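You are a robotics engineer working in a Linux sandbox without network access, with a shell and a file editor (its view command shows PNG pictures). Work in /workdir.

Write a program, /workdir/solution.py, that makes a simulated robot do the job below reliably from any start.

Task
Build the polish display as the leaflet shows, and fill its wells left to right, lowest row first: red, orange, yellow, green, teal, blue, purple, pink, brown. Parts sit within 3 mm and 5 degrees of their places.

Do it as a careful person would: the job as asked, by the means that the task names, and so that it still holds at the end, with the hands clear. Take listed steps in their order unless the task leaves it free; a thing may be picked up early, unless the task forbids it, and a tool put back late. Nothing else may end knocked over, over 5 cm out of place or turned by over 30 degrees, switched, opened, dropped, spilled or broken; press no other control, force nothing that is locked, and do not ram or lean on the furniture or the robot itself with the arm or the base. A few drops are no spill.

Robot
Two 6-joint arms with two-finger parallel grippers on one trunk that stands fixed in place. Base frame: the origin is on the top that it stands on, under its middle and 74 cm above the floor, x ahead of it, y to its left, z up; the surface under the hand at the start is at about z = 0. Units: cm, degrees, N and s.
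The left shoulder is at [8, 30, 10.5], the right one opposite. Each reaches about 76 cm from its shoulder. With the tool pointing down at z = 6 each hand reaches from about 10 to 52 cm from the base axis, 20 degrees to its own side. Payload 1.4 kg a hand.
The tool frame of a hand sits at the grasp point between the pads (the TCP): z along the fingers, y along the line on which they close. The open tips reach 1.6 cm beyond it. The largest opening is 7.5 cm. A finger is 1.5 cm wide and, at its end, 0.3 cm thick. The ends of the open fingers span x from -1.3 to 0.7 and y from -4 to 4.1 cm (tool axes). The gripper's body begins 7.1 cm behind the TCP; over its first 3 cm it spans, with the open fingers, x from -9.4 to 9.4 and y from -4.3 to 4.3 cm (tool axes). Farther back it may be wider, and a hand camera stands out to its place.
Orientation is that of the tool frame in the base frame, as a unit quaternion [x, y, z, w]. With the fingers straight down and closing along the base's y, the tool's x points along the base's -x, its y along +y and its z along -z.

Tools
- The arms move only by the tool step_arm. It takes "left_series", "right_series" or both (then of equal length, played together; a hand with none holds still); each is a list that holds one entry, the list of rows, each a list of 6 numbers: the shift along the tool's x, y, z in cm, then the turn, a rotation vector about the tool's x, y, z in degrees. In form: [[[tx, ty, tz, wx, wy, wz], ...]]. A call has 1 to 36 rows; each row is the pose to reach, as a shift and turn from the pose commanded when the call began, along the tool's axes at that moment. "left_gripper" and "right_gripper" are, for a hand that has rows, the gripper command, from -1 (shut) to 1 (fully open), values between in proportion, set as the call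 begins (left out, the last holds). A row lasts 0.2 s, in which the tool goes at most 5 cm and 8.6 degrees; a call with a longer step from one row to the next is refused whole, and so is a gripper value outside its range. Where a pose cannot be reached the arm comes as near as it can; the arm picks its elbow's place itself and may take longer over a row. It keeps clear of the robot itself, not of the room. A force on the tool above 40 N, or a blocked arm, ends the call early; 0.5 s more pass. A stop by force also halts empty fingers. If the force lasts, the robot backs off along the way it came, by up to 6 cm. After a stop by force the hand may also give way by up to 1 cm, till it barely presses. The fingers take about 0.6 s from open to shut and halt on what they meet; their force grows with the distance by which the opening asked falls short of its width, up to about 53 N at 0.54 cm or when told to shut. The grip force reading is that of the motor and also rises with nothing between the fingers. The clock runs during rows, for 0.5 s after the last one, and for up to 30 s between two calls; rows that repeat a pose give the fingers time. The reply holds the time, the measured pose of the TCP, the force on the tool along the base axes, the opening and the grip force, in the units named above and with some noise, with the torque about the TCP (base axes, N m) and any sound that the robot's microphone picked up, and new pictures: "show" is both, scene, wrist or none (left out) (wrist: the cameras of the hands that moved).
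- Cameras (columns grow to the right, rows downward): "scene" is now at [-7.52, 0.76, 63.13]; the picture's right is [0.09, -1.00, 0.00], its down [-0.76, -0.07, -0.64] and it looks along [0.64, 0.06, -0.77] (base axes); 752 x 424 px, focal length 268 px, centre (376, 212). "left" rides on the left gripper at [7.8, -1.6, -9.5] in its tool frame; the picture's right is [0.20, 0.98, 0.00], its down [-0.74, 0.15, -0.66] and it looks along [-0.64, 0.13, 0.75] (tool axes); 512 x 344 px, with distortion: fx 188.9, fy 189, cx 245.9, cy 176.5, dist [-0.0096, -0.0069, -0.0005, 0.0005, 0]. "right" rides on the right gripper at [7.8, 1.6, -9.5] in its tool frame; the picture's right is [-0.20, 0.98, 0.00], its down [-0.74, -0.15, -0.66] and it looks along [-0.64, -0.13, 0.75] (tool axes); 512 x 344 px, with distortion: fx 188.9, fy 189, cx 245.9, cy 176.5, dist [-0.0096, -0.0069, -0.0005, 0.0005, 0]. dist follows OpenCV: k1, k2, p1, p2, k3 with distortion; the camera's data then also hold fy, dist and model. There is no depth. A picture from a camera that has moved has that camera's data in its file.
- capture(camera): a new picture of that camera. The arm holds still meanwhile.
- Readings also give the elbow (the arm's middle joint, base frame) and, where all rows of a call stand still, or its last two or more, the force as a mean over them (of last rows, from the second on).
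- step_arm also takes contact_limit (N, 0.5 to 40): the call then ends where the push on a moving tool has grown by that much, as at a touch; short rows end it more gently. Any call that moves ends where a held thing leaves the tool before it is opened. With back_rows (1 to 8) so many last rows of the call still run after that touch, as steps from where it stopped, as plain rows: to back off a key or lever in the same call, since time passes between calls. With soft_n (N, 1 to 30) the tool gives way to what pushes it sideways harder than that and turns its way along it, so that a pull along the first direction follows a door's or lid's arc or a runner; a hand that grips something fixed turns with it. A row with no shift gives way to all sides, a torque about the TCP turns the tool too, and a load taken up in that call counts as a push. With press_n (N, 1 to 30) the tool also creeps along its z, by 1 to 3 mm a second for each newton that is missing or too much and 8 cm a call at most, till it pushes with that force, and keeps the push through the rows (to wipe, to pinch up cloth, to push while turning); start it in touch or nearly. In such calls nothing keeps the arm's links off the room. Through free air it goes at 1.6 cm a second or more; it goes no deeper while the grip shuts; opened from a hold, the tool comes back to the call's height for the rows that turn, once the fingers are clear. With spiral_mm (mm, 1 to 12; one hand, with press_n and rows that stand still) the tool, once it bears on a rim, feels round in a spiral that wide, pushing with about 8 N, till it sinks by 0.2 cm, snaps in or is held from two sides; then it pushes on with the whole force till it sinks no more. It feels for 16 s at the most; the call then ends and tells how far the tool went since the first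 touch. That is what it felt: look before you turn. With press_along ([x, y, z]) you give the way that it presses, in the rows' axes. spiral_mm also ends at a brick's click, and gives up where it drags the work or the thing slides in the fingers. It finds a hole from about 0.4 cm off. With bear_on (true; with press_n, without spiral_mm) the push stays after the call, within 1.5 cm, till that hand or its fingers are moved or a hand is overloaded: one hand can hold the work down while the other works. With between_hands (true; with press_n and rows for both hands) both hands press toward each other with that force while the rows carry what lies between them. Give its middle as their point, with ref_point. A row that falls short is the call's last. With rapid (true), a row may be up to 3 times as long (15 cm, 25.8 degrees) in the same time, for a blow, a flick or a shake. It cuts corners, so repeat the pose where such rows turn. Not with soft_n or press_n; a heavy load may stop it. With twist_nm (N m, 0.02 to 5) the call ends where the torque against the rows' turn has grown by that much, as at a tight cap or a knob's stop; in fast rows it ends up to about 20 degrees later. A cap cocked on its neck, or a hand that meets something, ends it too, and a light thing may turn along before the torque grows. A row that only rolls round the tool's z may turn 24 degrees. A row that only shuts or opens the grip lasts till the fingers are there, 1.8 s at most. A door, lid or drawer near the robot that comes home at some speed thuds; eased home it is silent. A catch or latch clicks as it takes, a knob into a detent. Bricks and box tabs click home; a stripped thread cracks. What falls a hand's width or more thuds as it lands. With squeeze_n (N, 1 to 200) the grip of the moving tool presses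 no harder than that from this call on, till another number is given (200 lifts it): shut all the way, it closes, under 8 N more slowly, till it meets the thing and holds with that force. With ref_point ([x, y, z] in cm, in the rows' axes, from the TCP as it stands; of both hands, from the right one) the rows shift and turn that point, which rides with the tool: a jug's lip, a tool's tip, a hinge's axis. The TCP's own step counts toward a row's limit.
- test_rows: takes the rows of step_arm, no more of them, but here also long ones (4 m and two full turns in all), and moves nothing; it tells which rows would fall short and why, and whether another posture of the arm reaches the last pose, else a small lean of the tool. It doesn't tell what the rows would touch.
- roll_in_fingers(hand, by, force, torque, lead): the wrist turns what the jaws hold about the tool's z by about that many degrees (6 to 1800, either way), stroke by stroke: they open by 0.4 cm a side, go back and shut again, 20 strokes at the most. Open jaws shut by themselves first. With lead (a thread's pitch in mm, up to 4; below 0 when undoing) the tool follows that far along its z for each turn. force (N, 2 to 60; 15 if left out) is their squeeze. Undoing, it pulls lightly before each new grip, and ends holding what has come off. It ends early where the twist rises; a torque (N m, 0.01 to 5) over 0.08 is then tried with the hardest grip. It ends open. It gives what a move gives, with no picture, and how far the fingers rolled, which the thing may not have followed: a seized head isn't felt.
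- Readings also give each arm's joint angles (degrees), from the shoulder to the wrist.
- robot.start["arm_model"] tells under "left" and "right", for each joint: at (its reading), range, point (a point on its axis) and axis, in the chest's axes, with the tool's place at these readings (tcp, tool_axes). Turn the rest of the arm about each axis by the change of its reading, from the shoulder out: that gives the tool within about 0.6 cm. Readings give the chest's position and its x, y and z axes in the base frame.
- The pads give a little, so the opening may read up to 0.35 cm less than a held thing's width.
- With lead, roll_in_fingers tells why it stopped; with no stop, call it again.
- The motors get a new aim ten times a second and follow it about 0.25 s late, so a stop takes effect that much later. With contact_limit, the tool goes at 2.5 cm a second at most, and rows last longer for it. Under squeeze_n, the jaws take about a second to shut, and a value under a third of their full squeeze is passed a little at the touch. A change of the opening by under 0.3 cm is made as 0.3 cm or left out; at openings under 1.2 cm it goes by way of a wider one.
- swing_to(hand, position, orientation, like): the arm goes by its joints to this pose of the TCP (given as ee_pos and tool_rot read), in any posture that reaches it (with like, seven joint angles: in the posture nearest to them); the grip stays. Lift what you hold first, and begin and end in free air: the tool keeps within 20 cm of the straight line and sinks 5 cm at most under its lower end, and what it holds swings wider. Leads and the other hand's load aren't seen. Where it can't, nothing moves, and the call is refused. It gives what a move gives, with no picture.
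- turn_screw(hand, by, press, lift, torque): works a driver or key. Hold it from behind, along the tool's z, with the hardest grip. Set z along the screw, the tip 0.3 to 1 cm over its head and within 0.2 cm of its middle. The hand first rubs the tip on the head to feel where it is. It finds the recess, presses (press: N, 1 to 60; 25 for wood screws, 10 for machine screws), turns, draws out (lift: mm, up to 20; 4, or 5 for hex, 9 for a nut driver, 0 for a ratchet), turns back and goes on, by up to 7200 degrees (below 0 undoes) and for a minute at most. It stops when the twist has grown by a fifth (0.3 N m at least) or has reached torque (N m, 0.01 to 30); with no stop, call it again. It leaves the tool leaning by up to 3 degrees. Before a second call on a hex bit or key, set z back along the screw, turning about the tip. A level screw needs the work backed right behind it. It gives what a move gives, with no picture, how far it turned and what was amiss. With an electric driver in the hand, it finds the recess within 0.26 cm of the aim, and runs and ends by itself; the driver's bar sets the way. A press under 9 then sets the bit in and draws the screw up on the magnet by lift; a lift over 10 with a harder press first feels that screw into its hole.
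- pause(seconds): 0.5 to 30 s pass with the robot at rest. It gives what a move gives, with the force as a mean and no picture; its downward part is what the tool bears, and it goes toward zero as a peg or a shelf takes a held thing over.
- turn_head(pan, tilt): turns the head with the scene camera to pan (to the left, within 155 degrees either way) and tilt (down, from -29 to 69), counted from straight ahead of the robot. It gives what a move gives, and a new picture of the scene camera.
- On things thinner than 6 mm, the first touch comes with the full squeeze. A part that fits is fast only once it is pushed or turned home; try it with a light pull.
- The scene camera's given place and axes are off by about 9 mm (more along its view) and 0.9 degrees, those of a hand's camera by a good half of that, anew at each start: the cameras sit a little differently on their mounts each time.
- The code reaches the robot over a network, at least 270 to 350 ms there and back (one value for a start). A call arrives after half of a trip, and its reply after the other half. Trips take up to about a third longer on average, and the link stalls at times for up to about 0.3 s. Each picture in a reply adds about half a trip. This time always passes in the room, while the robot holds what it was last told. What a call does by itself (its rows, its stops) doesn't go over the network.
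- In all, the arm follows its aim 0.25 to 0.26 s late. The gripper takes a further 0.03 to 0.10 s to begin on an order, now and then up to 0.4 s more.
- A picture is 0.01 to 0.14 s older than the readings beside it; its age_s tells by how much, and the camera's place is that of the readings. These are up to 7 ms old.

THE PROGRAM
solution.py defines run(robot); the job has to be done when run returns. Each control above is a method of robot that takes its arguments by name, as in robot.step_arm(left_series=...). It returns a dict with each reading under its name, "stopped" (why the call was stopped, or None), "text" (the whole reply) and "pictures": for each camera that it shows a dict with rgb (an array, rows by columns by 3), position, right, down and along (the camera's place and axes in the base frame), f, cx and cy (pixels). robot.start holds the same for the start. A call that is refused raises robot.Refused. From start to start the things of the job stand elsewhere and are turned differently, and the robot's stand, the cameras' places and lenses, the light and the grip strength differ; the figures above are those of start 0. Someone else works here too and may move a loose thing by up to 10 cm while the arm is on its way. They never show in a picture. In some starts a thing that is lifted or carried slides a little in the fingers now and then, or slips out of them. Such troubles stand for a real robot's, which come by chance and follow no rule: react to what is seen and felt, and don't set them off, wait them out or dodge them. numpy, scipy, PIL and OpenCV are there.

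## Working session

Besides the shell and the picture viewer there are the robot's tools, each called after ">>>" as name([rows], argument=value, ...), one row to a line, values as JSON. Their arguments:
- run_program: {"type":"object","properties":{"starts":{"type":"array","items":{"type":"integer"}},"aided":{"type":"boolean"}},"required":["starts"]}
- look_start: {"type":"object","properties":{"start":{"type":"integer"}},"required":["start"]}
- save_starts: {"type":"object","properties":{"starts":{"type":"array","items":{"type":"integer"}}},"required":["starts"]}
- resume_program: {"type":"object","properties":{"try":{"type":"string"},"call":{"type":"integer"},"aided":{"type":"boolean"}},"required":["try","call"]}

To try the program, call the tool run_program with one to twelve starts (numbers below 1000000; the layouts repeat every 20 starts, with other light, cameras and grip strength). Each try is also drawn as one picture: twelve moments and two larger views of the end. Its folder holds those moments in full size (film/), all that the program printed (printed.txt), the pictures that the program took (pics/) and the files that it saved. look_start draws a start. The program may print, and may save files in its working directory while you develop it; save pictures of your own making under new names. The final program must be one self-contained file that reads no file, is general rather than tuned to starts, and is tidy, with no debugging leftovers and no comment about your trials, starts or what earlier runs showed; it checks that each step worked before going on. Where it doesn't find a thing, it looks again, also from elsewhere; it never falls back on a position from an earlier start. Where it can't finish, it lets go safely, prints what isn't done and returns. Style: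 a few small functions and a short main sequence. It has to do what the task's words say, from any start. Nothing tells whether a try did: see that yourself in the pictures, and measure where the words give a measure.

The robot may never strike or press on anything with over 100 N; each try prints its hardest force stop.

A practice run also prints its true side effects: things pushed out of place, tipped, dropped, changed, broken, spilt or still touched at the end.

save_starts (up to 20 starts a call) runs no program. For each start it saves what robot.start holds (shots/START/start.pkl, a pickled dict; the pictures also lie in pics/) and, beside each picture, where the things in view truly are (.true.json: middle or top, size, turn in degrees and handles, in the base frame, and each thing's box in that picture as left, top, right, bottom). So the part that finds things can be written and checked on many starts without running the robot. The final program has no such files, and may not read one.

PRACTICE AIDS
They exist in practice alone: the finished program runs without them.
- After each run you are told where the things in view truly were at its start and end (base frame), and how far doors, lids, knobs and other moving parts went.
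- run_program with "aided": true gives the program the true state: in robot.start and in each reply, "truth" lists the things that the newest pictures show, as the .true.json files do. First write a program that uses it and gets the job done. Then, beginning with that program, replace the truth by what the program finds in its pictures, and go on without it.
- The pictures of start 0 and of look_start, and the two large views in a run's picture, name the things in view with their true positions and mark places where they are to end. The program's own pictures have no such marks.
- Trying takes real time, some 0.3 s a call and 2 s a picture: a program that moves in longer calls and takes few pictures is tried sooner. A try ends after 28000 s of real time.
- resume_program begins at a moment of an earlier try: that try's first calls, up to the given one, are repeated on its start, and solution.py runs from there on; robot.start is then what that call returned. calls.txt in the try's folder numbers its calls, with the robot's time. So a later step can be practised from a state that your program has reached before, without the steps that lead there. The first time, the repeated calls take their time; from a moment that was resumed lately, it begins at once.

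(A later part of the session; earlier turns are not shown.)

```bash
cd /workdir && cat dev/src/25_kinds* dev/src/50_robot*; cat dev/t61.py
```

```text
# ---------------------------------------------------------------- how each kind of part is held and put in

# The tool's pose in the part, the width between the pads, whether the pads lie on flat faces, and the cost of
# the grip for carrying the part and for putting it in.
GRIP = np.dtype([('pose', float, (4, 4)), ('width', float), ('flat', bool), ('carrying', float), ('inserting', float)])
PAD = np.array([(x, 0, z) for z in np.arange(-1.1, 1.5, .25) for x in np.arange(z - 2.05, .6, .25)])


def hand_bodies(tool, opening, side):
    """The parts of a hand with their poses."""
    return [(FINGERS[s], tool @ shift(y=s * opening / 2)) for s in (1, -1)] + [(PALM, tool), (CAMERA_BODY[side], tool)]


def pinches(boxes, axis, width, spots, depths, flat=True):
    """Grips from all round a closing axis, with the finger tips some depth beyond a spot (x, y, z, cost of inserting)."""
    across = pose(Rotation.align_vectors([axis], [Y])[0].as_matrix(), 0)
    rows = []
    for spot, depth, roll, angle in itertools.product(spots, depths, (0, 180), range(0, 360, 15)):
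        T = shift(*spot[:3]) @ across @ turn(Y, angle) @ turn(Z, roll) @ shift(z=depth - 1.55)
        pad = apply(T, PAD)
        area = .0625 * np.any([((pad > b[:, 0]) & (pad < b[:, 1])).all(1) for b in boxes], axis=0).sum()
        if area > 1.3:
            weakness = 3 / area + (0 if flat else .5)
            rows.append((T, width, flat, weakness + .05 * norm(spot[:2]), weakness + spot[3] + 3 * (1 + T[2, 2])))
    return np.array(rows, GRIP)


def keyed(lead, keys):
    """A way into a seat through keys: a shift, tilts about x and y at the leading point, and a turn about z."""
    x, y, z, about_x, about_y, about_z = np.transpose(keys)
    return shift(x, y, z) @ turn(Z, about_z) @ about(lead, turn(X, about_x) @ turn(Y, about_y))


def panel_ways():
    """A rear corner dips into the slot and is pushed to its side and its end; then the panel is righted."""
    return [keyed((9.2, -.4 * s, 0), [
        (-.5, .35 * s, 2.7, 7 * s, 4, 0), (-.5, .35 * s, .9, 7 * s, 4, 0), (-.5, -s, .7, 7 * s, 4, 0), (-.5, 0, .2, 0, 4, 0),
        (.6, 0, .2, 0, 4, 0), (.5, 0, -.2, 0, -.5, 0), (0, 0, -.4, 0, 0, 0)]) for s in (1, -1)]


def plate_ways(tab, inset, tilt, end):
    """Tilted, the plate lands on the tabs' front edges and is swept sideways till they catch; it is pushed back
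    against them, with a waggle that brings both ends home, and levelled."""
    return [keyed((-tab / 2, 0, 0), [
        (-inset, 0, 2.8, 0, -tilt, 0), (-inset, 0, 1.05, 0, -tilt, 0), (-inset, .6, 1, 0, -tilt, 0), (-inset, -.6, .9, 0, -tilt, 0),
        (-inset, .4, .8, 0, -tilt, 0), (-inset, 0, .8, 0, -tilt, 0), (.5, 0, .7, 0, -tilt, .7), (.5, 0, .6, 0, -tilt, -.7),
        (.4, 0, .4, 0, -2, 0), (0, 0, end, 0, -1.5, 0)])]


def header_ways():
    """The posts sway, so the ends go in one by one: the first dips over its tab and is pushed against the tab's corner;
    then the second is led round over its tab till it drops."""
    return [keyed((-.4, 9.2 * s, 0), np.array([
        (-.3, .3, 2.6, -12, -12, 0), (-.3, .45, .8, -12, -12, 0), (.5, -1.1, .6, -12, -12, 0), (.4, -.7, .4, -5, 0, 0),
        (-.2, .2, 0, -4.5, 0, -1.3), (-.25, 1.4, 0, -4.5, -3, -1.6), (-.3, 1.4, 0, -.6, -3, -2), (.3, 1.4, 0, -.6, -3, 2),
        (.2, -.6, 0, -.6, -3, 1.4), (-.2, -.6, 0, -.6, -3, -1.4), (0, .3, 0, -.6, 0, 0), (0, .2, -.3, .6, 0, 0)]) * (1, s, 1, s, 1, s))
        for s in (1, -1)]


def bottle_ways():
    """Tilted, a corner dips into the well and is pushed into the well's corner; then the bottle is righted and
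    turned to and fro till it sinks."""
    return [keyed((1.3 * a, 1.3 * b, 0), [
        (-.35 * a, -.35 * b, 2.3, -7 * b, 7 * a, 0), (-.35 * a, -.35 * b, .6, -7 * b, 7 * a, 0), (.4 * a, .6 * b, .4, -7 * b, 7 * a, 0),
        (.4 * a, .6 * b, .2, 0, 0, 0), (0, 0, 0, 0, 0, 0), (0, 0, -.1, 0, 0, 6), (0, 0, -.2, 0, 0, -6), (0, 0, -.2, 0, 0, 0)])
        for a in (1, -1) for b in (1, -1)]


class Kind:
    """A kind of part: the turns that leave it the same, the ways it can lie and how far it may slant from them, its
    grips, its ways into a seat, and the room that the hand needs there."""

    def __init__(self, shape, turns, rests, slant, grips=(), ways=(), room=.1):
        self.shape, self.slant, self.room, self.loose = shape, slant, room, bool(grips)
        self.ways = np.array([way @ turn(Z, 360 * k / turns) for way in ways for k in range(turns)])
        self.span = 360 / turns
        # The keys that the part truly reaches; at the others it is stopped short.
        self.stops = [k for k, key in enumerate(ways[0]) if k == 1 or not key[:2, 3].any()] if ways else []
        self.rests = [shift(z=-apply(T, shape.balls[:, :3])[:, 2].min()) @ T @ shift(*-shape.middle * (1, 1, 0)) for T in rests]
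        self.grips = np.concatenate(grips) if grips else None


def bar_grips(shape, depths, costs):
    """Grips across and over a bar; costs are those of inserting it from places along it."""
    (_, width), _, (_, height) = shape.bounds
    spots = [(0, y, height / 2, cost) for place, cost in costs.items() for y in {place, -place}]
    return [pinches(shape.boxes, X, 2 * width, spots, depths), pinches(shape.boxes, Z, height, spots, (.25, .55))]


UPRIGHT = np.eye(4)
ROLLED = [UPRIGHT, turn(Y, 90), turn(Y, -90), turn(Y, 180)]
LEAFLETS = Kind(LEAFLET, 1, [turn(Y, -60)], (1, 3))
FEET = Kind(FOOT, 1, [UPRIGHT], (.2, .2))
PANELS = Kind(PANEL, 1, [UPRIGHT, turn(X, 90), turn(X, -90)], (1.5, .5),
              [pinches(PANEL_BOXES, Y, .8, [(3.6, 0, 6.3, 0), (5, 0, 7.5, .5), (-4.5, 0, 1.8, np.inf), (8.4, 0, 14, np.inf)], (1.55,)),
               pinches(PANEL_BOXES, X, 1.6, [(8.4, 0, 12.8, np.inf), (8.4, 0, 14.5, np.inf)], (.25, .55))], panel_ways())
SHELVES = Kind(SHELF, 2, ROLLED, (1.2, 4), bar_grips(SHELF, (.25, .45), {0: 0, 2.6: 1, 6.5: np.inf}), plate_ways(2, .5, 8, -.2))
RAILS = Kind(RAIL, 2, ROLLED, (1.2, 4), bar_grips(RAIL, (.25, .5), {0: 0, 2.6: 1, 6.5: np.inf}), plate_ways(.8, .3, 14, .3), -.45)
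HEADERS = Kind(HEADER, 2, ROLLED, (1.2, 4), bar_grips(HEADER, (.25, 1.), {0: 0, 2.6: .5, 5: 1.5, 7.5: 3}), header_ways())
BOTTLES = Kind(BOTTLE, 4, [UPRIGHT, turn(Y, 90)], (.7, .7),
               [pinches([BOTTLE_BODY], axis, 2.6, [(0, 0, 2.4, 0), (0, 0, 1.5, .5)], (0, .4, .9)) for axis in (X, Y)]
               + [pinches([BOTTLE_CAP], axis, 1.4, [(0, 0, 4.9, 1.5)], (.8, 1.3), False) for axis in turn(Z, np.arange(0, 180, 22.5))[:, :3, 0]]
               + [pinches([box(1.4, 1.4, (0, 6.4))], Z, 6.4, [(0, 0, 3.2, np.inf)], (.5, .8))],
               bottle_ways())
# The rolls about its length that a bar's outline doesn't tell apart; only the holes in its underside do.
LIKE_ROLLS = {RAILS: (0, 90, -90, 180), HEADERS: (0, 180)}


# ---------------------------------------------------------------- the robot and what it sees

UNCHARTED = {PANELS: box((24, 60), (-70, 80), (0, 21)), BOTTLES: box((17, 60), (-70, 80), (0, 6))}  # where unfound ones may stand
SEEN = .45  # the share of a thing's edges that must be found
# The sudden moves that a thing may make: in the fingers, and on the table for the foot and for a loose thing.
SLIDES = spread((.3, .15, .3), (1, 3, 1)), spread((.9, .03, .9), (.5, 10, .5))
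PUSHES = {False: [spread((.7, .7, .02), (0, 0, 2.5))], True: [spread(.5, (2, 2, 4)), spread((1.8, 1.8, .1), (0, 0, 10))]}


def moved_edges(edges, T):
    return np.c_[apply(T, edges[:, :3]), edges[:, 3:6] @ T[:3, :3].T, edges[:, 6:9] @ T[:3, :3].T, edges[:, 9:]]


class Trouble(Exception):
    """A step that didn't work."""


class Arm(Hand):
    def __init__(self, world, name, side):
        super().__init__(world.ground, side)
        self.world, self.name, self.held, self.grip = world, name, None, None
        self.mount = Frame(self, CAMERA_MOUNT[side], spread(.38, .4))
        self.camera = Frame(self.mount, np.eye(4), spread(0, 0))
        self.read(world.robot.start)
        self.command, self.free_moves, self.pressing, self.aligned = self.reading, 1, False, False

    def read(self, reply):
        self.take(pose(Rotation.from_quat(reply[self.name + '_tool_rot']).as_matrix(), reply[self.name + '_ee_pos']))
        self.opening = reply[self.name + '_width']
        if self.held and self.opening < self.grip['width'] - .55:
            thing = self.release()
            self.world.lose(thing)
            thing.hint[2] = 2
            thing.reset(self.world.ground, NOWHERE, spread(0, 0))

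    def bodies(self, frames, opening):
        return hand_bodies(frames[6], opening, self.side) + [(body, frames[k]) for k, body in LINK_BODIES.items()]

    def solids(self, joints=None, opening=None):
        return np.vstack([body.planes @ inv(T) for body, T in self.bodies(self.frames(joints), opening or self.opening)])

    def hold(self, thing, grip):
        """Notes that the pads have shut on a thing."""
        thing.attach(self)
        self.held, self.grip = thing, grip.copy()
        self.align(spread((.05, .4, .05), (4, .7, 4) if grip['flat'] else 2.5))

    def align(self, deviations):
        """Notes that the held thing may have moved by so much, but lies midway between the pads and lined up with them."""
        self.held.loosen(deviations, self.pose())
        self.filter.tie(self, self.held, self.grip['pose'], np.diag(spread((9, .05, 9), (.5, 90, .5) if self.grip['flat'] else 90) ** 2))

    def release(self):
        thing, self.held = self.held, None
        if thing.parent is self:
            thing.attach(self.world.ground)
        return thing

    def step(self, readings, pressing, options):
        """One call of step_arm through poses as the motors read them; tells whether it got through."""
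        rows, held = [(to_step(inv(self.command) @ T) / spread(1, 1)).tolist() for T in readings], self.held
        reply = self.world.take(self.world.robot.step_arm(**{self.name + '_series': [rows]}, **options))
        through = not reply['stopped'] and gap(readings[-1], self.reading)[0] < 1.5
        if pressing or self.pressing:
            # An arm that presses on something bends by more than its motors tell.
            self.shake(np.zeros(6), 4 if pressing else 1)
        moved, self.command, self.pressing = readings[-1] is not self.command, readings[-1], pressing
        if not through:
            self.command, self.free_moves = self.reading, 0
        elif moved and not pressing:
            # The tool comes to rest a little off its command, and differently each time.
            self.free_moves += 1
            miss = to_step(inv(self.command) @ self.reading)
            self.command = self.command @ to_pose(miss * max(.2, 1 / self.free_moves, 1 - .2 / max(norm(miss[:3]), .2)))
        if held and not self.held:
            raise Trouble(f'the {held.name} slipped out of the fingers')
        return through

    def play(self, joints, pressing=False, **options):
        """Takes the arm through true joint angles; tells whether it got through."""
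        keys = [self.command, *self.readings_at(joints)]
        readings = [T for pair in zip(keys, keys[1:]) for T in between(*pair, 4.5, 8)]
        return all(self.step(readings[first:first + 36], pressing, options) for first in range(0, len(readings), 36))

    def follow(self, tools, **options):
        """Takes the tool through true poses."""
        return self.play(self.solve(np.array(tools)), **options)

    def move(self, tool, **options):
        """Takes the tool straight to a true pose."""
        return self.follow(between(self.pose(), tool), **options)

    def gripper(self, opening):
        return {self.name + '_gripper': float(np.clip(2 * opening / FULL_OPENING - 1, -1, 1))}

    def set_opening(self, opening):
        self.step([self.command] * 2, self.pressing, self.gripper(opening))


class World:
    def __init__(self, robot):
        self.robot, self.filter, self.things, self.surveying, self.stale = robot, Filter(), [], False, True
        self.ground, self.neck = Known(self.filter), Known(self.filter)
        self.furniture = [planes(corners(POLE))]
        self.head = Frame(self.neck, np.eye(4), spread((.5, .5, .8), .6))
        self.left, self.right = self.arms = Arm(self, 'left', 1), Arm(self, 'right', -1)
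        self.take(robot.start)

    def add(self, name, kind, *tones):
        self.things.append(Thing(self.ground, name, kind, tones))
        return self.things[-1]

    def found(self):
        return [thing for thing in self.things if thing.found]

    def lose(self, thing):
        thing.found, thing.tumbled, thing.hint, self.stale = False, True, thing.middle(), True

    def take(self, reply):
        """Takes in the readings and pictures of a reply."""
        self.pictures = {}
        for arm in self.arms:
            if arm.name + '_ee_pos' in reply:
                arm.read(reply)
        for arm in self.arms:
            if arm.name in reply['pictures']:
                arm.camera.reset(arm.mount, np.eye(4), spread(.02, .07))
                own = grown(np.delete(arm.solids(), CAMERA_SOLIDS, 0), .1)
                solids = np.vstack([own, grown(self.other(arm).solids(), .4)])
                self.pictures[arm] = arm.lens = Picture(reply['pictures'][arm.name], arm.camera, solids)
        if 'scene' in reply['pictures']:
            data = reply['pictures']['scene']
            self.neck.place = pose(Rotation.from_matrix(np.c_[data['right'], data['down'], data['along']]).as_matrix(), data['position'])
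            self.pictures[self.head] = Picture(data, self.head, grown(np.vstack([arm.solids() for arm in self.arms]), 1))
        return reply

    def other(self, arm):
        return self.right if arm is self.left else self.left

    def solids(self, without=(), floor=TRAY_TOP):
        """The table, the furniture and the things that no hand holds."""
        skip = (*without, *(arm.held for arm in self.arms))
        table = planes(corners(box(400, 400, (-30, floor))))
        walls = [planes(corners(wall) + self.foot.middle()) for wall in WALLS if self.foot.found]
        unfound = {thing.kind for thing in self.things if not thing.found and self.surveying and self.foot.found}
        zones = [planes(corners(zone)) for kind, zone in UNCHARTED.items() if kind in unfound]
        return np.vstack([[table] + walls + zones + self.furniture] + [thing.solids() for thing in self.things if thing not in skip])

    def fit(self, picture, frame, edges, tones, least=SEEN):
        """Finds edges that ride on a frame in the picture and corrects the estimate; gives the share found."""
        if len(edges) < 15:
            return 0
        guess, derivative, covariance = self.filter.relation(frame, picture.camera)
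        share, information, vector = EdgeFit(picture, edges, tones, guess, covariance).best()
        if share > least:
            # However many edges there are, shading leaves a bias of some tenths of a pixel, and more where many are missing.
            middle = edges[:, :3].mean(0)
            bias = norm(apply(guess, middle)) * (.2 + 2.5 * max(0, .8 - share)) / picture.focal[0]
            lever = adjoint(shift(*middle))
            floor = lever @ np.diag(spread(bias, bias / norm(edges[:, :3].std(0)) / DEG) ** 2) @ lever.T
            soften = inv(np.eye(6) + information @ floor)
            self.filter.correct(derivative, soften @ information, soften @ vector)
        return share

    def edges_in_view(self, picture, thing):
        T, camera = thing.pose(), picture.camera.pose()
        edges = seen_edges(thing.shape, apply(inv(T), camera[:3, 3]))
        edges = edges[picture.contains(apply(inv(camera) @ T, edges[:, :3]))]
        others = [grown(other.solids(), .1 if other.parent is self.ground else -.05) for other in self.found() if other is not thing]
        return edges[~hidden(camera[:3, 3], apply(T, edges[:, :3]), np.vstack(others + [picture.robot()]))] if len(edges) else edges

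    def views(self, things):
        """Each thing's edges in each of the newest pictures, those that show most clearly first."""
        views = [(picture, thing, self.edges_in_view(picture, thing)) for picture in self.pictures.values() for thing in things]
        return sorted((view for view in views if len(view[2]) >= 15), key=lambda view: -len(view[2]) * (.2 if view[1] is self.foot else 1))

    def match(self, things):
        """Fits things to the newest pictures; gives the share of their edges that were found, and how many should show."""
        views = self.views(things)
        count = sum(len(edges) for _, _, edges in views)
        return sum(self.fit(picture, thing, edges, thing.tones) * len(edges) for picture, thing, edges in views) / (count + 8), count

    def clashes(self, thing):
        """Whether a thing is taken to be where another of its kind is."""
        points = apply(thing.pose(), thing.shape.balls[:, :3])
        alike = [other for other in self.found() if other.kind is thing.kind and other is not thing]
        return any((distances(points, other.solids()).min(0) < .3).mean() > .2 for other in alike)

    def track(self, thing, riders=(), good=.7):
        """Like match(), for a thing that may have been pushed aside, with what rides on it, or have slid in the fingers."""
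        before = self.filter.save()
        (share, count), best = self.match([thing, *riders]), self.filter.save()
        needed = max(share + .1, .4 + .6 * share, .5)
        axes, jumps = (thing.parent.pose(), SLIDES) if thing.parent in self.arms else (shift(*thing.middle()), PUSHES[thing.kind.loose])
        for jump in jumps:
            self.filter.restore(before)
            if share >= good or count < 30:
                break
            fits = [EdgeFit(picture, moved_edges(edges, inv(thing.pose()) @ part.pose()), part.tones, inv(picture.camera.pose()) @ thing.pose(), None)
                    for picture, part, edges in self.views([thing, *riders])]
            for step in likely_steps(fits, thing.doubt(jump, axes))[:2] if fits else ():
                self.filter.restore(before)
                thing.loosen(np.minimum(jump, spread(.3, 3)), axes)
                thing.nudge(step)
                moved = self.match([thing, *riders])
                if moved[0] > needed and not self.clashes(thing):
                    (share, count), best, needed = moved, self.filter.save(), moved[0]
        self.filter.restore(best)
        return share, count

    def observe(self, target=None, good=.7):
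        """Fits the display, a target and its neighbours to the newest pictures, or with no target all things."""
        if self.foot.found:
            self.track(self.foot, [part for part in self.display()[1:] if part is not target], .55)
        for thing in self.found():
            is_near = not target or target.parent is self.ground and norm(thing.middle() - target.middle()) < 15
            if is_near and thing.kind.loose and thing.seat is None and thing is not target:
                share, count = self.track(thing, good=.5)
                if share < .2 and count > 60 and thing.parent is self.ground:
                    self.lose(thing)
        return target and self.track(target, good=good)

    def look(self, arms, target=None, good=.7):
        """Takes pictures with the hands' cameras, once the arms have come to rest, and observes."""
        self.take(self.robot.step_arm(**{arm.name + '_series': [[[0.] * 6] * 2] for arm in arms}, show='wrist'))
        return self.observe(target, good)

    def display(self):
        """The foot and the parts on it, but for the bottles."""
        return [self.foot] + [thing for thing in self.things if thing.seat is not None and thing.kind is not BOTTLES]

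    def calibrate(self, arm):
        """Finds how the hand's camera sits, from the open fingers in its newest picture."""
        return self.fit(self.pictures[arm], arm, finger_edges(arm.opening), ('black',), .8)


# t61.py RUN:CALL:name ... : why no grip fits
import sys; A=sys.argv[1:]
exec(open('/workdir/dev/rp.py').read())
s=open('/workdir/dev/why.py').read(); exec(s[s.index('BN='):s.index('_fr=')])
from collections import Counter
def gname(g): G=g['pose']; return '%s%.1f/%d@(%.1f,%.1f,%.1f)'%('' if g['flat'] else 'c',g['width'],round(np.degrees(np.arccos(np.clip(-G[2,2],-1,1)))),*G[:3,3])
def state(a):
    run,n,name=a.split(':')
    for w,_,t,r in replay(run,int(n),int(n)): pass
    th,seat=[(t,s) for ts,s in w.steps for t in ts if t.name.startswith(name) and (t.seat is None or len(ts)==1)][0]
    return w,th,seat
def why(w,th,seat):
    t=true_of(w,th); print(th.name,th.middle().round(1),'in foot',apply(inv(w.foot.pose()),th.middle()).round(1),'up',th.pose()[2,:3].round(2),'low %.1f'%th.lowest(),t and (t['centre'],t['tilt']),np.round(misfit(w,th,seat),2))
    g=th.kind.grips; ins=inserting_table(w,th,seat)
    for a in w.arms:
        pc=picking_costs(a,th,g); q=a.solve(approach(a,th.pose()@g['pose'])); jr=a.joint_room(q).min(1); floor=min(.8,th.lowest())+.1
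        room=np.min([room_at(a,q[:,k],obstacles(a,floor=floor),g['width']+1.4,enough=1.5) for k in range(q.shape[1])],0)
        print(' ',a.name,'pickable',np.isfinite(pc).sum(),'direct',np.isfinite(pc+ins[a]).sum(),'reach',(jr>3).sum(),'room',(room>.15).sum())
        for i in np.argsort(-np.minimum(room,jr/10))[:4]:
            k=np.argmin([room_at(a,q[i,k][None],obstacles(a,floor=floor),g['width'][i]+1.4)[0] for k in range(q.shape[1])])
            print('    ',gname(g[i]),'jr %.0f room %.2f k%d'%(jr[i],room[i],k),*explain(a,q[i,k],g['width'][i]+1.4,floor=floor))
    t0=time.time(); p=plan_pick(w,th,seat); print('  plan',p and (p[0].name,gname(p[1])),'%.0fs'%(time.time()-t0))
if __name__=='__main__':
    for a in A: print(a); why(*state(a))
```

```bash
cd /workdir && cat dev/src/80_search* dev/src/20_shapes*; cat dev/x_dbg.py dev/x_drop.py dev/rp.py
```

```text
# ---------------------------------------------------------------- finding the parts

TABLE = box((2, 66), (-62, 76), 0)


class Evidence:
    """A picture in the tones of a thing, with NaN where the robot or a known thing could be taken for it."""

    def __init__(self, world, picture, thing):
        self.picture, camera = picture, picture.camera.pose()
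        self.eye, self.to_camera = camera[:3, 3], inv(camera)
        pixels = np.stack(np.meshgrid(*(np.arange(1., n, 4) for n in picture.size)), -1)
        rays = unit(picture.rays(pixels)) @ camera[:3, :3].T
        ends = self.eye + rays * (self.eye[2] / np.maximum(-rays[:, 2:], .1))
        alike = [t for t in world.found() if t.kind is LEAFLETS or t.tones[0] in TONES or not (thing.tumbled or thing.tones[0] in TONES)]
        solids = np.vstack([grown(t.solids(), .2) for t in alike] + [picture.robot()])
        covered = np.concatenate([hidden(self.eye, part, solids) for part in np.array_split(ends, 10)]).reshape(pixels.shape[:2])
        mask = cv2.resize(np.where(covered, np.nan, 0), tuple(picture.size), interpolation=cv2.INTER_NEAREST).astype(np.float32)
        mask[[0, -1]] = mask[:, [0, -1]] = np.nan
        self.images = [cv2.GaussianBlur(np.maximum(picture.tone(tone), .25), (0, 0), .8) + mask for tone in thing.tones]
        self.near_tone = cv2.dilate(np.nan_to_num(self.images[0]), np.ones((7, 7))) - (.85 if thing.tones[0] == 'white' else .6)

    def has_tone(self, points):
        return sample(self.near_tone, self.picture.project(apply(self.to_camera, points))) > 0

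    def contrast(self, poses, edges, reach):
        """For each pose of a shape, how clearly its tones end at its edges, from -1 to 1, and the share of them in view."""
        place, face1, face2, radius, tone, is_rim = edges[:, :3], edges[:, 6:9], edges[:, 9:12], edges[:, 12:13], edges[:, 13], edges[:, 14:15]
        eyes = np.einsum('nji,nj->ni', poses[:, :3, :3], self.eye - poses[:, :3, 3])
        facing1, facing2 = (eyes @ face.T - (place * face).sum(1) - norm(eyes, axis=1)[:, None] * edges[:, 15] for face in (face1, face2))
        shows = np.where(is_rim.T, facing1 > 0, facing1 * facing2 < 0)
        out = np.where(is_rim, face2, .75 * (face1 + face2))
        inner, outer = (self.picture.project(apply(self.to_camera @ poses, place + (radius + s * reach) * out)) for s in (-1, 1))
        steps = np.choose(tone.astype(int), [sample(image, inner) - sample(image, outer) for image in self.images])
        total = shows.sum(1) + 1
        return (np.tanh(4 * np.nan_to_num(steps)) * shows).sum(1) / total, (shows & ~np.isnan(steps)).sum(1) / total


def likeliest_pose(world, views, thing, aslant):
    """How well a thing matches the evidence at best, and at which pose: level on the table, or at any slant and height near its hint."""
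    kind, edges = thing.kind, thing.shape.marks
    core, taken = thing.shape.balls[:, :3].mean(0, keepdims=True), world.solids([thing], -9)
    rests = np.array(kind.rests if thing.tumbled or kind is BOTTLES else kind.rests[:1])
    yaw, top = (180, TRAY_TOP) if kind.loose else (25, 0)
    ranges = np.array([*TABLE[:2], (0, top), (-yaw, yaw), (0, 0), (0, 0), (0, len(rests))])
    if aslant:
        ranges[:3], ranges[4:6] = box(36, 36, (0, 16)) + thing.hint[:, None] * ((1,), (1,), (0,)), (-45, 45)

    def poses(guesses):
        x, y, z, about_z, about_x, about_y, rest = guesses.T
        return shift(x, y, z) @ turn(Z, about_z) @ (turn(X, about_x) @ turn(Y, about_y) if aslant else UPRIGHT) @ rests[rest.astype(int)]

    def scores(guesses, reach, count):
        some, places = edges[RANDOM.permutation(len(edges))[:count]], poses(guesses)
        clear, in_view = np.sum([view.contrast(places, some, reach) for view in views], axis=0)
        is_free = distances(apply(places, core)[:, 0], taken).min(0) > .3 if thing.tumbled else 1
        return is_free * clear / (in_view + 1) - .02 * (3 if aslant else (guesses[:, 2] - top / 2) ** 2 + (guesses[:, 6] >= 1))

    batches = []
    for _ in range(100 if aslant else 20 * len(rests) if kind.loose else 8):
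        guesses = RANDOM.uniform(*ranges.T, (20000, 7))
        cores = apply(poses(guesses), core)[:, 0]
        votes = np.sum([view.has_tone(cores) for view in views], axis=0)
        guesses = guesses[votes >= max(1 + aslant, (votes.max() + 1) // 2)]
        if len(guesses):
            batches.append(guesses[np.argsort(-scores(guesses, .7, 40))[:10 if kind.loose else 30]])
    if not batches:
        return -1, None
    guesses, sizes = np.vstack(batches), np.ptp(thing.shape.bounds, axis=1)
    tilts = aslant * 2 / np.hypot(sizes[[1, 0]], sizes[2]) / DEG
    scatter = np.linspace(0, 1.5, 30)[:, None] * (1, 1, .5 + aslant / 2, 2 / norm(sizes[:2]) / DEG, *tilts, 0)
    stages = (120, .7, 70), (50, .6, 120), (20, .5, 200), (8, .4, 300), (4, .4, 400)
    for keep, reach, count in [(len(guesses), 0, 200)] + [stage for stage in stages for _ in range(1 + 2 * aslant)]:
        tries = guesses[:keep, None] + RANDOM.normal(size=(30, 7))[:30 if reach else 1] * scatter[:30 if reach else 1] * reach
        if kind is SHELVES and reach:
            tries[:, -2:] = guesses[:keep, None]
            tries[:, -2:, :3] += poses(guesses[:keep])[:, None, :3, 1] * np.array(WELL_Y[::2])[:, None]
        score = scores(tries.reshape(-1, 7), reach or .7, count).reshape(len(tries), -1)
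        order = np.argsort(-score.max(1))
        guesses = tries[order, score.argmax(1)[order]]
    return score.max(), poses(guesses)[0]


def detect(world, pictures, thing):
    """Looks for a thing all over some pictures. One picture vouches for a white thing that hasn't tumbled; others need two
    from different sides."""
    views = [Evidence(world, picture, thing) for picture in pictures]
    _, T, aslant = max(((*likeliest_pose(world, views, thing, aslant), aslant) for aslant in {False, thing.tumbled}), key=lambda best: best[0])
    if T is None:
        return
    middle, witnesses = apply(T, thing.shape.middle), []
    for view in views:
        clear, in_view = np.ravel(view.contrast(T[None], thing.shape.marks, .4))
        if clear > (.5 if thing.kind is SHELVES and not thing.tumbled else .3):
            witnesses.append(view)
    if not witnesses:
        return
    if thing.kind is SHELVES and max(view.contrast(T[None], WELL_RIMS, .3)[0][0] for view in witnesses) < .15:
        T = T @ about(thing.shape.middle, DOWN)
    thing.hint, rays = middle, unit(middle - [view.eye for view in witnesses])
    if thing.tones[0] == 'white' and not thing.tumbled or (rays @ rays.T).min() < np.cos(20 * DEG):
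        camera, before = witnesses[-1].picture.camera, world.filter.save()
        thing.reset(camera, inv(camera.pose()) @ T, spread(.6, 4 + 3 * aslant))
        thing.attach(world.ground)
        if not aslant:
            loose = thing.kind.loose
            lying = thing.doubt(spread((9, 9, .5 if loose else .05), (*thing.kind.slant, 90)), shift(*middle) @ turn(Z, np.arctan2(-T[0, 1], T[1, 1]) / DEG))
            world.filter.tie(thing, world.ground, shift(z=TRAY_TOP / 2 * loose - apply(T, thing.shape.balls[:, :3])[:, 2].min()) @ T, lying)
        thing.found = max(world.fit(view.picture, thing, world.edges_in_view(view.picture, thing), thing.tones) for view in witnesses[::-1]) > SEEN
        if not thing.found or world.clashes(thing):
            world.filter.restore(before)


def peer(arm, spot, pictures):
    """Takes a picture of a spot with a hand's camera, from above and from a new side; None if it can't get there."""
    world = arm.world
    joints = viewpoints(arm, spot, 22, 42, 8000)
    joints = joints[room_at(arm, joints, obstacles(arm), arm.opening) > 2.9]
    if arm.held or not len(joints):
        return None
    eyes = (arm.frames(joints)[6] @ CAMERA_MOUNT[arm.side])[:, :3, 3]
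    rays, earlier = unit(spot - eyes), unit(spot - [picture.camera.pose()[:3, 3] for picture in pictures])
    goal = joints[(np.maximum((rays @ earlier.T).max(1), .85) + .4 * rays[:, 2] + norm(joints - REST[arm.side], axis=1) / 1500).argmin()]
    try:
        make_way(world.other(arm), arm.solids(goal))
        travel(arm, goal)
    except Trouble:
        return None
    world.look([arm])
    return world.pictures[arm]


def overview(world, pan):
    """Takes a picture with the head's camera."""
    world.take(world.robot.turn_head(pan=pan, tilt=55))
    world.observe()
    return world.pictures[world.head]


def search_pictures(world, pictures):
    """Takes pictures from more and more places, mostly of the spots where the missing things seem to be."""
    for arm in world.arms:
        if not arm.held:
            travel(arm, REST[arm.side], min(arm.opening + 1, FULL_OPENING))
    for pan in (20, -15, 0, 40, -35):
        if len(pictures) < 2 or not world.foot.found:
            yield overview(world, pan)
    if not world.foot.found:
        raise Trouble('the foot is nowhere to be seen')
    for arm in world.arms:
        if not arm.aligned:
            arm.aligned = True
            yield peer(arm, world.foot.middle() + 8 * arm.side * Y, pictures)
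    for attempt in range(12):
        hints = [thing.hint for thing in world.things if not thing.found and thing.hint is not None]
        spot = hints[attempt % len(hints)] if hints and attempt % 3 < 2 else world.foot.middle() + RANDOM.uniform((-20, -50, 2), (15, 45, 2))
        near, far = world.arms[::1 if spot[1] > 0 else -1]
        yield peer(near, spot, pictures) or peer(far, spot, pictures)


def search(world):
    """Looks for the missing things until all are found, or there is nowhere left to look from."""
    pictures, count = [], len(world.filter.blocks)
    try:
        for picture in filter(None, search_pictures(world, pictures)):
            picture.camera = Frame(picture.camera, np.eye(4), spread(0, 0))
            picture.camera.attach(world.ground)
            pictures.append(picture)
            for thing in world.things:
                if not thing.found:
                    detect(world, pictures[:2] + pictures[2:][-4:], thing)
            if world.found() == world.things:
                break
    finally:
        world.filter.truncate(count)
    world.stale = False
    for thing in world.things:
        if thing.kind.loose and thing.parent is world.ground:
            thing.loosen(spread(.2, 1))


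def survey(world):
    """Learns how the hands' cameras sit, lifts the hands out of the way and finds the parts."""
    for arm in world.arms:
        world.calibrate(arm)
    for arm in world.arms:
        arm.move(shift(0, -2 * arm.side, 6) @ arm.pose() @ turn(Y, -20))
    world.surveying = True
    search(world)
    world.surveying = False


# ---------------------------------------------------------------- shapes

def box(x, y, z):
    """A box from its three ranges; a single number is a size about zero."""
    return np.array([(-r / 2, r / 2) if np.isscalar(r) else r for r in (x, y, z)], float)


def corners(b):
    return np.array(list(itertools.product(*b)))


def planes(points):
    """The six faces of a box or wedge with these corners, as rows (normal, offset)."""
    return np.unique(ConvexHull(points).equations.round(4), axis=0)


def spaced(low, high, step):
    return np.linspace(low, high, max(2, int(np.ceil((high - low) / step)) + 1))


def skin(boxes, step=.8):
    """Points all over the faces of boxes."""
    grids = [np.stack(np.meshgrid(*(spaced(*r, step) for r in b), indexing='ij'), -1).reshape(-1, 3) for b in boxes]
    return np.vstack([g[((g == b[:, 0]) | (g == b[:, 1])).any(1)] for g, b in zip(grids, boxes)])


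def edge(a, b, face1, face2, radius=0., tone=0, rim=0, gloss=0., step=.3):
    """Points along an edge, as rows: place, direction, the normals of its two faces, its rounding, the index of
    the tone that it bounds, whether it is a rim (seen on face 1, which is lighter than what lies toward face 2) or
    shows only as an outline, and the sine of the angle under which its faces only mirror their surroundings."""
    a, b = np.array(a, float), np.array(b, float)
    n = max(2, round(norm(b - a) / step))
    places = a + (b - a) * ((np.arange(n)[:, None] + 1) / (n + 1))
    return np.c_[places, np.tile(np.r_[unit(b - a), face1, face2, radius, tone, rim, gloss], (n, 1))]


def outline(boxes, radius=0., gloss=0., step=.3):
    """The outer edges of boxes that touch each other."""
    rows = []
    for b in boxes:
        for k, s, t in itertools.product(range(3), (0, 1), (0, 1)):
            i, j = (k + 1) % 3, (k + 2) % 3
            ends = np.zeros((2, 3))
            ends[:, k] = b[k] + (radius, -radius)
            ends[:, i], ends[:, j] = b[i, s] - (2 * s - 1) * radius, b[j, t] - (2 * t - 1) * radius
            e = edge(*ends, np.eye(3)[i] * (2 * s - 1), np.eye(3)[j] * (2 * t - 1), radius, gloss=gloss, step=step)
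            touching = sum(((e[:, :3] > o[:, 0] - .1) & (e[:, :3] < o[:, 1] + .1)).all(1) for o in boxes)
            rows.append(e[touching == 1])
    return np.vstack(rows)


def rim(x, y, length, width, z, hole, inset=0., step=.3, face=Z):
    """The edges of a rectangle on a light face: the face's own border, or that of a darker hole in it."""
    rows = []
    for out, reach, along, half in ((X, length / 2, Y, width / 2), (Y, width / 2, X, length / 2)):
        for s in (-1, 1):
            middle, run = (x, y, z) + s * reach * out, (half - inset) * along
            rows.append(edge(middle - run, middle + run, face, -s * out if hole else s * out, rim=1, step=step))
    return np.vstack(rows)


def cylinder(radius, low, high, tone):
    """The outline of an upright cylinder and of its top."""
    rows = [edge((0, 0, low), (0, 0, high), a, b, radius, tone) for a, b in ((X, Y), (Y, -X), (-X, -Y), (-Y, X))]
    for out in turn(Z, np.arange(0, 360, 20))[:, :3, 0]:
        rows.append([np.r_[radius * out + high * Z, np.cross(Z, out), Z, out, 0, tone, 0, 0]])
    return np.vstack(rows)


class Shape:
    """Boxes, the edges by which they are found, and further edges by which they can be followed."""

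    def __init__(self, boxes, marks, others=()):
        self.boxes, self.marks, self.edges = np.array(boxes), np.vstack(marks), np.vstack([*marks, *others])
        self.planes = np.array([planes(corners(b)) for b in boxes])
        self.balls = np.pad(skin(boxes), ((0, 0), (0, 1)))
        self.bounds = np.c_[self.boxes[..., 0].min(0), self.boxes[..., 1].max(0)]
        self.middle = self.bounds.mean(1)


SLOT_Y, SLOT_FLOOR, FOOT_TOP, TRAY_TOP = 8.8, .5, 1.8, .8
WELL_FLOOR, SHELF_TOP, BOTTLE_SHOULDER = .6, 1.6, 3.4
WELL_Y = (5.2, 0., -5.2)
# The steps of a panel from front to back: their ends and height, and the middle, length and top of the tab on each.
STEPS = ((-9.2, -7.4, 2.1, -8.4, .8, 3.4), (-7.4, -2.4, 3.5, -4.9, 2., 4.8), (-2.4, 2.6, 7., .1, 2., 8.3),
         (2.6, 7.6, 10.5, 5.1, 2., 11.8), (7.6, 9.2, 18.8, 8.4, .8, 20.1))
PANEL_BOXES = [b for front, back, height, x, length, top in STEPS for b in (
    box((front, back), .8, (0, height)), box((x - length / 2, x + length / 2), .8, (height, top)))]
< truncated lines 281-301 >
... 1.55), (.6, 0, 1.52), (.6, .27, 1.52), (.6, .75, -1.17), (.6, 2, -4.2)])
FULL_OPENING = 7.5


def finger_edges(opening):
    """The outline of both fingers, in the form that seen_edges() gives."""
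    inward = ((1, 1, -1), (0, 1, -1), -Z, -Y, -Y)
    rows = np.vstack([edge(a, b, way, (0, 1, 0), step=.2)[:, :11] for a, b, way in zip(FINGER_LINE, FINGER_LINE[1:], inward)])
    rows[:, 1] += opening / 2
    return np.vstack([rows, rows * np.r_[np.tile((1, -1, 1), 3), 1, 1]])


class Body:
    """A moving part of the robot: solids that hide and block, and balls (middle, radius) that may bump."""

    def __init__(self, solids, balls):
        self.planes, self.balls = np.array([planes(points) for points in solids]), np.array(balls, float)


def finger(side):
    def section(z, far, near, inner, outer, step):
        return [(x, side * y, z, 0) for x in spaced(far, near, step) for y in spaced(inner, outer, step)]
    pairs = list(zip(FINGER_SECTIONS, FINGER_SECTIONS[1:]))
    return Body([np.array(section(*a, 99) + section(*b, 99))[:, :3] for a, b in pairs],
                [ball for a, b in pairs for cut in np.linspace(a, b, 4) for ball in section(*cut, .8 if a[0] > 0 else 1.3)])


def rods(*specs):
    """A body of rods, each given by its two ends and its radius."""
    return Body([corners(np.c_[np.minimum(a, b) - r, np.maximum(a, b) + r]) for a, b, r in specs],
                [(*p, r) for a, b, r in specs for p in np.linspace(a, b, int(1.5 * norm(np.subtract(b, a)) / r) + 1)])


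FINGERS = {1: finger(1), -1: finger(-1)}
PALM_BOX = box((-9.4, .7), 9.4, (-10, -6.1))
PALM = Body([corners(PALM_BOX)], np.pad(skin([PALM_BOX], 1.3), ((0, 0), (0, 1)), constant_values=.4))
CAMERA_MOUNT = {s: pose(Rotation.from_matrix([(.2025 * s, -.7391, -.6424), (.9793, .1525 * s, .1333 * s), (0, -.656, .7547)]).as_matrix(),
                        (7.78, -1.615 * s, -9.5)) for s in (1, -1)}
CAMERA_BODY = {s: rods(((8.7, -1.8 * s, -10.5), (8.7, -1.8 * s, -10.5), 2.1), ((0, -s, -11.7), (7, -s, -11.7), 1.2)) for s in (1, -1)}
CAMERA_SOLIDS = (7, 8)  # their places among all solids of an arm
# The links, by the index of their frame in chain().
LINK_BODIES = {0: rods(((0, 0, -7), (0, 0, 0), 5.5)), 1: rods(((0, 0, 2), (0, 0, UPPER_ARM), 4.5)), 2: rods(((0, 0, .7), (FOREARM, 0, .7), 4.2)),
               3: rods(((4, 0, -WRIST), (7, 0, -WRIST), 3.6)), 5: rods(((0, 0, 1), (0, 0, -5), 3.2))}


# ---- dev only: logging, overlays, recording
import pickle, time
np.set_printoptions(precision=2,suppress=True,linewidth=170)
class Rec:
    """records all replies, so that they can be played again offline"""
    def __init__(s,robot): s.robot=robot; s.start=robot.start; s.Refused=robot.Refused; s.n=0; s.f=open('rec.pkl','wb'); pickle.dump(('start',{},robot.start),s.f); s.truth=robot.start.get('truth') or []; s.last=robot.start
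    def __getattr__(s,name):
        def call(**k):
            r=getattr(s.robot,name)(**k); s.n+=1; s.last=r
            if r.get('truth'): s.truth=r['truth']
            if r['stopped']: say('STOP',r['stopped'][:90])
            pickle.dump((name,k,{a:b for a,b in r.items()} if KEEP else None),s.f); return r
        return call
KEEP=True; W=[None]; LOGF=open('log.txt','w'); T0=time.time()
def say(*a,loud=False):
    t='[%d] '%(W[0].robot.n if W[0] else 0)+' '.join(map(str,a)); LOGF.write(t+'\n'); LOGF.flush()
    if loud: print(t)
def tru(thing):
    key={'side panel':'panel'}.get(thing.name,thing.name.split()[0]+(' gel' if thing.kind is BOTTLES else ''))
    c=[t for t in W[0].robot.truth if key in t['name']]
    if not c: return '-'
    m=thing.middle(); t=min(c,key=lambda t:norm(m-t['centre']))
    return 'T%s y%d t%d d%s t%d'%(t['centre'],t['yaw'],t['tilt'],(m-t['centre']).round(2),np.degrees(np.arccos(np.clip(thing.pose()[2,2],-1,1))))
def st(T): return str((to_step(T)/spread(1,1)).round(2))
_fit=World.fit
def _dfit(self,picture,frame,edges,tones,least=SEEN):
    share=_fit(self,picture,frame,edges,tones,least)
    if len(edges)>=15: picture.__dict__.setdefault('marks',[]).append((getattr(frame,'name','?'),share,frame,edges))
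    return share
World.fit=_dfit
def draw(p,name,flip,k=2):
    im=cv2.resize((255*(np.clip(p.rgb[...,::-1],0,255)/255.)**.75).astype(np.uint8),None,fx=k,fy=k,interpolation=cv2.INTER_CUBIC)
    for _,share,frame,edges in {m[2]:m for m in getattr(p,'marks',[])}.values():
        b=p.project(apply(inv(p.camera.pose())@frame.pose(),edges[:,:3]))
        for q in b: cv2.circle(im,tuple(int(round(v*16)) for v in np.clip((q+.5)*k-.5,-9e3,9e3)),10,(0,0,255) if share>SEEN else (255,0,255),-1,cv2.LINE_AA,4)
    if flip: im=cv2.rotate(im,cv2.ROTATE_180)
    cv2.putText(im,name,(5,22),0,.7,(0,200,0),2); cv2.imwrite('d'+name+'.jpg',im,[1,88])
def dump(w):
    for key,p in w.pictures.items():
        draw(p,'%03d_%s'%(w.robot.n,getattr(key,'name','scene')),key is not w.head)
        say('  see',getattr(key,'name','scene'),' '.join('%s %.2f'%(m[0].split()[0][:4],m[1]) for m in getattr(p,'marks',[])))
_look=World.look
def _dlook(self,arms,target=None,good=.7):
    r=_look(self,arms,target,good); dump(self)
    if target: say('   target',target.name,np.round(r,2),tru(target))
    return r
World.look=_dlook
_wi=World.__init__
def _dwi(self,robot): _wi(self,Rec(robot)); W[0]=self
World.__init__=_dwi
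_det=detect
def detect(world,pictures,thing):
    t0=time.time(); _det(world,pictures,thing)
    say('  detect',thing.name,'FOUND '+tru(thing) if thing.found else 'hint %s'%thing.hint,' '.join('%.2f/%.2f'%v for v in getattr(thing,'log',[])),'%.1fs'%(time.time()-t0))
    if thing.found:
        for key,p in world.pictures.items(): draw(p,'%03d_%s'%(world.robot.n,getattr(key,'name','scene')),key is not world.head)
_lp=likeliest_pose
def likeliest_pose(world,views,thing,aslant):
    r=_lp(world,views,thing,aslant)
    if thing.tumbled and r[1] is not None: say('  detect-lp',aslant,'%.2f'%r[0],apply(r[1],thing.shape.middle).round(1),r[1][2,:3].round(2))
    return r
_ov=overview
def overview(world,pan): r=_ov(world,pan); world.surveying or dump(world); return r
def gname(g): G=g['pose']; return '%s%.1f/%d@(%.1f,%.1f,%.1f)'%('' if g['flat'] else 'c',g['width'],round(np.degrees(np.arccos(np.clip(-G[2,2],-1,1)))),*G[:3,3])
def wrap(name,before,after=None):
    f=globals()[name]
    def g(*a,**k):
        if before: say(name,before(*a,**k))
        t0=time.time()
        try: r=f(*a,**k)
        except Trouble as e: say('  !!',name,e); raise
        if after: say('  ->',name,after(r,*a,**k),'%.0fs'%(time.time()-t0))
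        return r
    globals()[name]=g
if 'close_in' in globals():
    wrap('close_in',lambda arm,thing,grip:'%s %s %s'%(arm.name,thing.name,gname(grip)),lambda r,arm,thing,grip:'w %.2f err %s %s'%(arm.opening,st(inv(grip['pose'])@inv(thing.pose())@arm.pose()),tru(thing)))
    wrap('insert',lambda arm,seat,way:'%s %s'%(arm.name,arm.held.name))
    wrap('misfit',None,lambda r,world,thing,seat:'%s %s %s'%(np.round(r,2),st(inv(seat)@inv(world.foot.pose())@thing.pose()),tru(thing)))
    wrap('plan_pick',None,lambda r,*a:r and r[0].name+' '+gname(r[1]))
    wrap('hand_over',lambda giver,joints,grip:'%s %s'%(giver.name,joints.round(0)))
    wrap('hole_darkness',None,lambda r,*a:r); wrap('find_underside',lambda arm:arm.held.name)
    wrap('confirm',None,lambda r,*a:'OK'); wrap('put_down',lambda arm:arm.name)
    def print(*a): say(*a,loud=False); __builtins__['print'](('[%d] '%W[0].robot.n)+' '.join(map(str,a))) if isinstance(__builtins__,dict) else __builtins__.print(('[%d] '%W[0].robot.n)+' '.join(map(str,a)))
    _run=run
    def run(robot):
        try: _run(robot)
        finally:
            print('seated',sum(t.seat is not None for t in W[0].things),'misses',sum(t.misses for t in W[0].things),'clock',W[0].robot.last.get('clock'),'real %.0f'%(time.time()-T0),'MB',__import__('resource').getrusage(0).ru_maxrss//1024)
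            if KEEP: save()
# ---- event script for offline replay of the estimator
import io
EV=[]; DEPTH=[0]
KINDS=dict(LEAFLETS=LEAFLETS,FEET=FEET,PANELS=PANELS,SHELVES=SHELVES,RAILS=RAILS,HEADERS=HEADERS,BOTTLES=BOTTLES)
def objs(w): return [w,w.ground,w.neck,w.head,w.filter,w.robot]+[x for a in w.arms for x in (a,a.stand,a.mount,a.camera)]+w.things
def enc(x):
    w=W[0]
    for i,o in enumerate(objs(w)):
        if o is x: return ('@obj',i)
    for n,k in KINDS.items():
        if x is k: return ('@kind',n)
        if x is k.shape: return ('@shape',n)
    if isinstance(x,Picture): return None
    if isinstance(x,dict): return {a:enc(b) for a,b in x.items() if a not in ('pictures','blocks')}
    if isinstance(x,(list,tuple)): return type(x)(enc(b) for b in x)
    return x.copy() if isinstance(x,(np.ndarray,np.void)) else x
def snapshot(): w=W[0]; EV.append(('snap',w.robot.n,[enc(vars(o)) if o is not w.robot else None for o in objs(w)]))
def spy(cls,name):
    f=getattr(cls,name)
    def g(self,*a,**k):
        if not DEPTH[0] and W[0] and W[0].things and not W[0].surveying:
            EV.append((name,W[0].robot.n,enc(self),() if name=='take' else enc(a),enc(k),[t.seat for t in W[0].things]))
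        DEPTH[0]+=1
        try: return f(self,*a,**k)
        finally: DEPTH[0]-=1
    setattr(cls,name,g)
for c,names in ((World,'take observe lose'),(Arm,'hold align release shake'),(Frame,'loosen reset attach')):
    for n in names.split(): spy(c,n)
_search=search
def search(world):
    say('search'); DEPTH[0]+=1
    try: _search(world)
    finally: DEPTH[0]-=1; snapshot()
def save(): W[0].robot.f.flush(); pickle.dump(EV,open('events.pkl','wb'))
def header_truth(w):
    t=_header_truth(w)
    if not t:
        for a in w.arms:
            if not a.held: travel(a,REST[a.side])
    return t or _header_truth(w)
def _header_truth(w):
    h=w.things[-1]; d=h.middle()-w.neck.place[:3,3]; f=w.__dict__.get('f_') or w.robot.robot.turn_head(pan=0,tilt=10)['pictures']['scene']['f']; w.f_=f
    r=w.robot.robot.turn_head(pan=float(np.degrees(np.arctan2(d[1],d[0]))),tilt=float(np.degrees(np.arctan2(-d[2],norm(d[:2]))-np.arctan(212/f))+4.5))
    return [t for t in r.get('truth',[]) if 'header' in t['name']]
# ---- dev only: lets things fall on purpose, to practise the recovery.  needs CHANCE={kind:p}, MODES
DR=np.random.default_rng(); PLAN={}
def mode_of(t):
    if t not in PLAN: PLAN[t]=DR.choice(list(MODES),p=np.array(list(MODES.values()))/sum(MODES.values())) if DR.random()<CHANCE.get(t.kind,0) else None
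    return PLAN[t]
def drop(arm,mode):
    t=arm.held
    if not t or mode_of(t)!=mode: return
    PLAN[t]=None; say('DROP',mode,t.name,apply(inv(arm.world.foot.pose()),t.middle()).round(1),'low %.1f'%t.lowest(),loud=True)
    arm.world.robot.step_arm(**{arm.name+'_series':[[[0.]*6]*4],arm.name+'_gripper':min(1,2*(arm.opening+1.6)/7.5-1)}); arm.set_opening(0)
_pick=pick
def pick(thing,arm,grip):
    _pick(thing,arm,grip); drop(arm,'lift')
    if mode_of(thing)=='air':
        w=arm.world; n=10000; T=shift(*DR.uniform((16,-25,8),(42,35,20),(n,3)).T); T[:,:3,:3]=Rotation.random(n).as_matrix(); T=T[T[:,2,2]<-.4]; q=arm.solve(T); q=q[arm.joint_room(q)>8]
        q=q[room_at(arm,q,obstacles(arm),arm.opening,load_of(arm))>2.9]; low=apply(arm.frames(q)[6]@thing.local,thing.shape.balls[:,:3])[...,2].min(1); q=q[low<10]
        if len(q): travel(arm,q[0]); drop(arm,'air')
_watch=watch
def watch(arm,thing,place,keep): drop(arm.world.other(arm),'hover'); _watch(arm,thing,place,keep)
_work_in=work_in
def work_in(arm,seat,way): drop(arm,'close'); return _work_in(arm,seat,way)
_install=install
def install(world,things,seat):
    try: _install(world,things,seat)
    except Trouble as e:
        print('FAILED',things[0].name,e)
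        if things[0].kind in (PANELS,SHELVES): raise
        things[0].found=True
# offline replay of the estimator: exec this, then  for w,n,target,res in replay('026_start4'): ...
exec(open('/workdir/dev/lib.py').read()); exec(open('/workdir/dev/state.py').read())
class Dummy:
    def __init__(s,start): s.start=start
_fit=World.fit
def _dfit(self,picture,frame,edges,tones,least=SEEN):
    share=_fit(self,picture,frame,edges,tones,least)
    if len(edges)>=15: picture.__dict__.setdefault('marks',[]).append((getattr(frame,'name','?'),share,frame,edges))
    return share
World.fit=_dfit
def overlay(p,name='',k=2,flip=True):
    im=cv2.resize((255*(np.clip(p.rgb[...,::-1],0,255)/255.)**.75).astype(np.uint8),None,fx=k,fy=k,interpolation=cv2.INTER_CUBIC)
    for _,share,frame,edges in {m[2]:m for m in getattr(p,'marks',[])}.values():
        b=p.project(apply(inv(p.camera.pose())@frame.pose(),edges[:,:3]))
        for q in b: cv2.circle(im,tuple(int(round(v*16)) for v in np.clip((q+.5)*k-.5,-9e3,9e3)),10,(0,0,255) if share>SEEN else (255,0,255),-1,cv2.LINE_AA,4)
    if flip: im=cv2.rotate(im,cv2.ROTATE_180)
    cv2.putText(im,name,(5,22),0,.7,(0,200,0),2); return im
def shares(w): return ' | '.join(getattr(k,'name','scene')[0]+': '+' '.join('%s %.2f'%(m[0][:4],m[1]) for m in getattr(p,'marks',[])) for k,p in w.pictures.items())
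def load_run(run):
    d=glob.glob('/workdir/runs/'+run+'*')[0]
    f=open(d+'/rec.pkl','rb'); L=pickle.load(f)
    if isinstance(L,tuple):
        L=[L]
        try:
            while True: L.append(pickle.load(f))
        except Exception: pass
    return L,pickle.load(open(d+'/events.pkl','rb'))
def replay(run,first=0,last=9999,before=None):
    """yields after each observe; w.truth is the newest truth"""
    L,EV=load_run(run); w=World(Dummy(L[0][2])); w.steps=list_steps(w); w.L=L; w.truth=[]
    at=max([i for i,e in enumerate(EV) if e[0]=='snap' and e[1]<=first] or [0])
    for e in EV[at:]:
        if e[1]>last: break
        if e[0]=='snap': set_state(w,e[2]); continue
        name,n,o,a,k,seats=e; o,a,k=dec(w,o),dec(w,a),dec(w,k)
        for t,s in zip(w.things,seats): t.seat=s
        if name=='take':
            w.take(L[n][2]); w.truth=L[n][2].get('truth') or w.truth; continue
        if name=='release' and not o.held: continue
        if name=='observe' and before: before(w,n,a)
        r=getattr(o,name)(*a,**k)
        if name=='observe': yield w,n,a[0] if a else None,r
    w.done=True; yield w,-1,None,None
def true_of(w,thing,truth=None):
    key={'side panel':'panel'}.get(thing.name,thing.name.split()[0]+(' gel' if thing.kind is BOTTLES else ''))
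    return min((t for t in truth or w.truth if key in t['name']),key=lambda t:norm(thing.middle()-t['centre']),default=None)
def error(w,thing):
    """error of the centre (foot axes) and the yaw, relative to the foot"""
    t=true_of(w,thing); f=true_of(w,w.foot) or true_of(w,w.foot,w.L[0][2]['truth'])
    if t is None or norm(thing.middle()-t['centre'])>4: return None
    F=shift(*f['centre'])@turn(Z,f['yaw']+90)@shift(z=-.9); E=inv(w.foot.pose())@thing.pose()
    d=apply(E,thing.shape.middle)-apply(inv(F),t['centre'])
    yaw=np.degrees(np.arctan2(-E[0,1],E[1,1]))-(t['yaw']-f['yaw'])
    return np.r_[d,(yaw+45)%90-45,np.degrees(np.arccos(np.clip(E[2,2],-1,1)))-t['tilt']]
```

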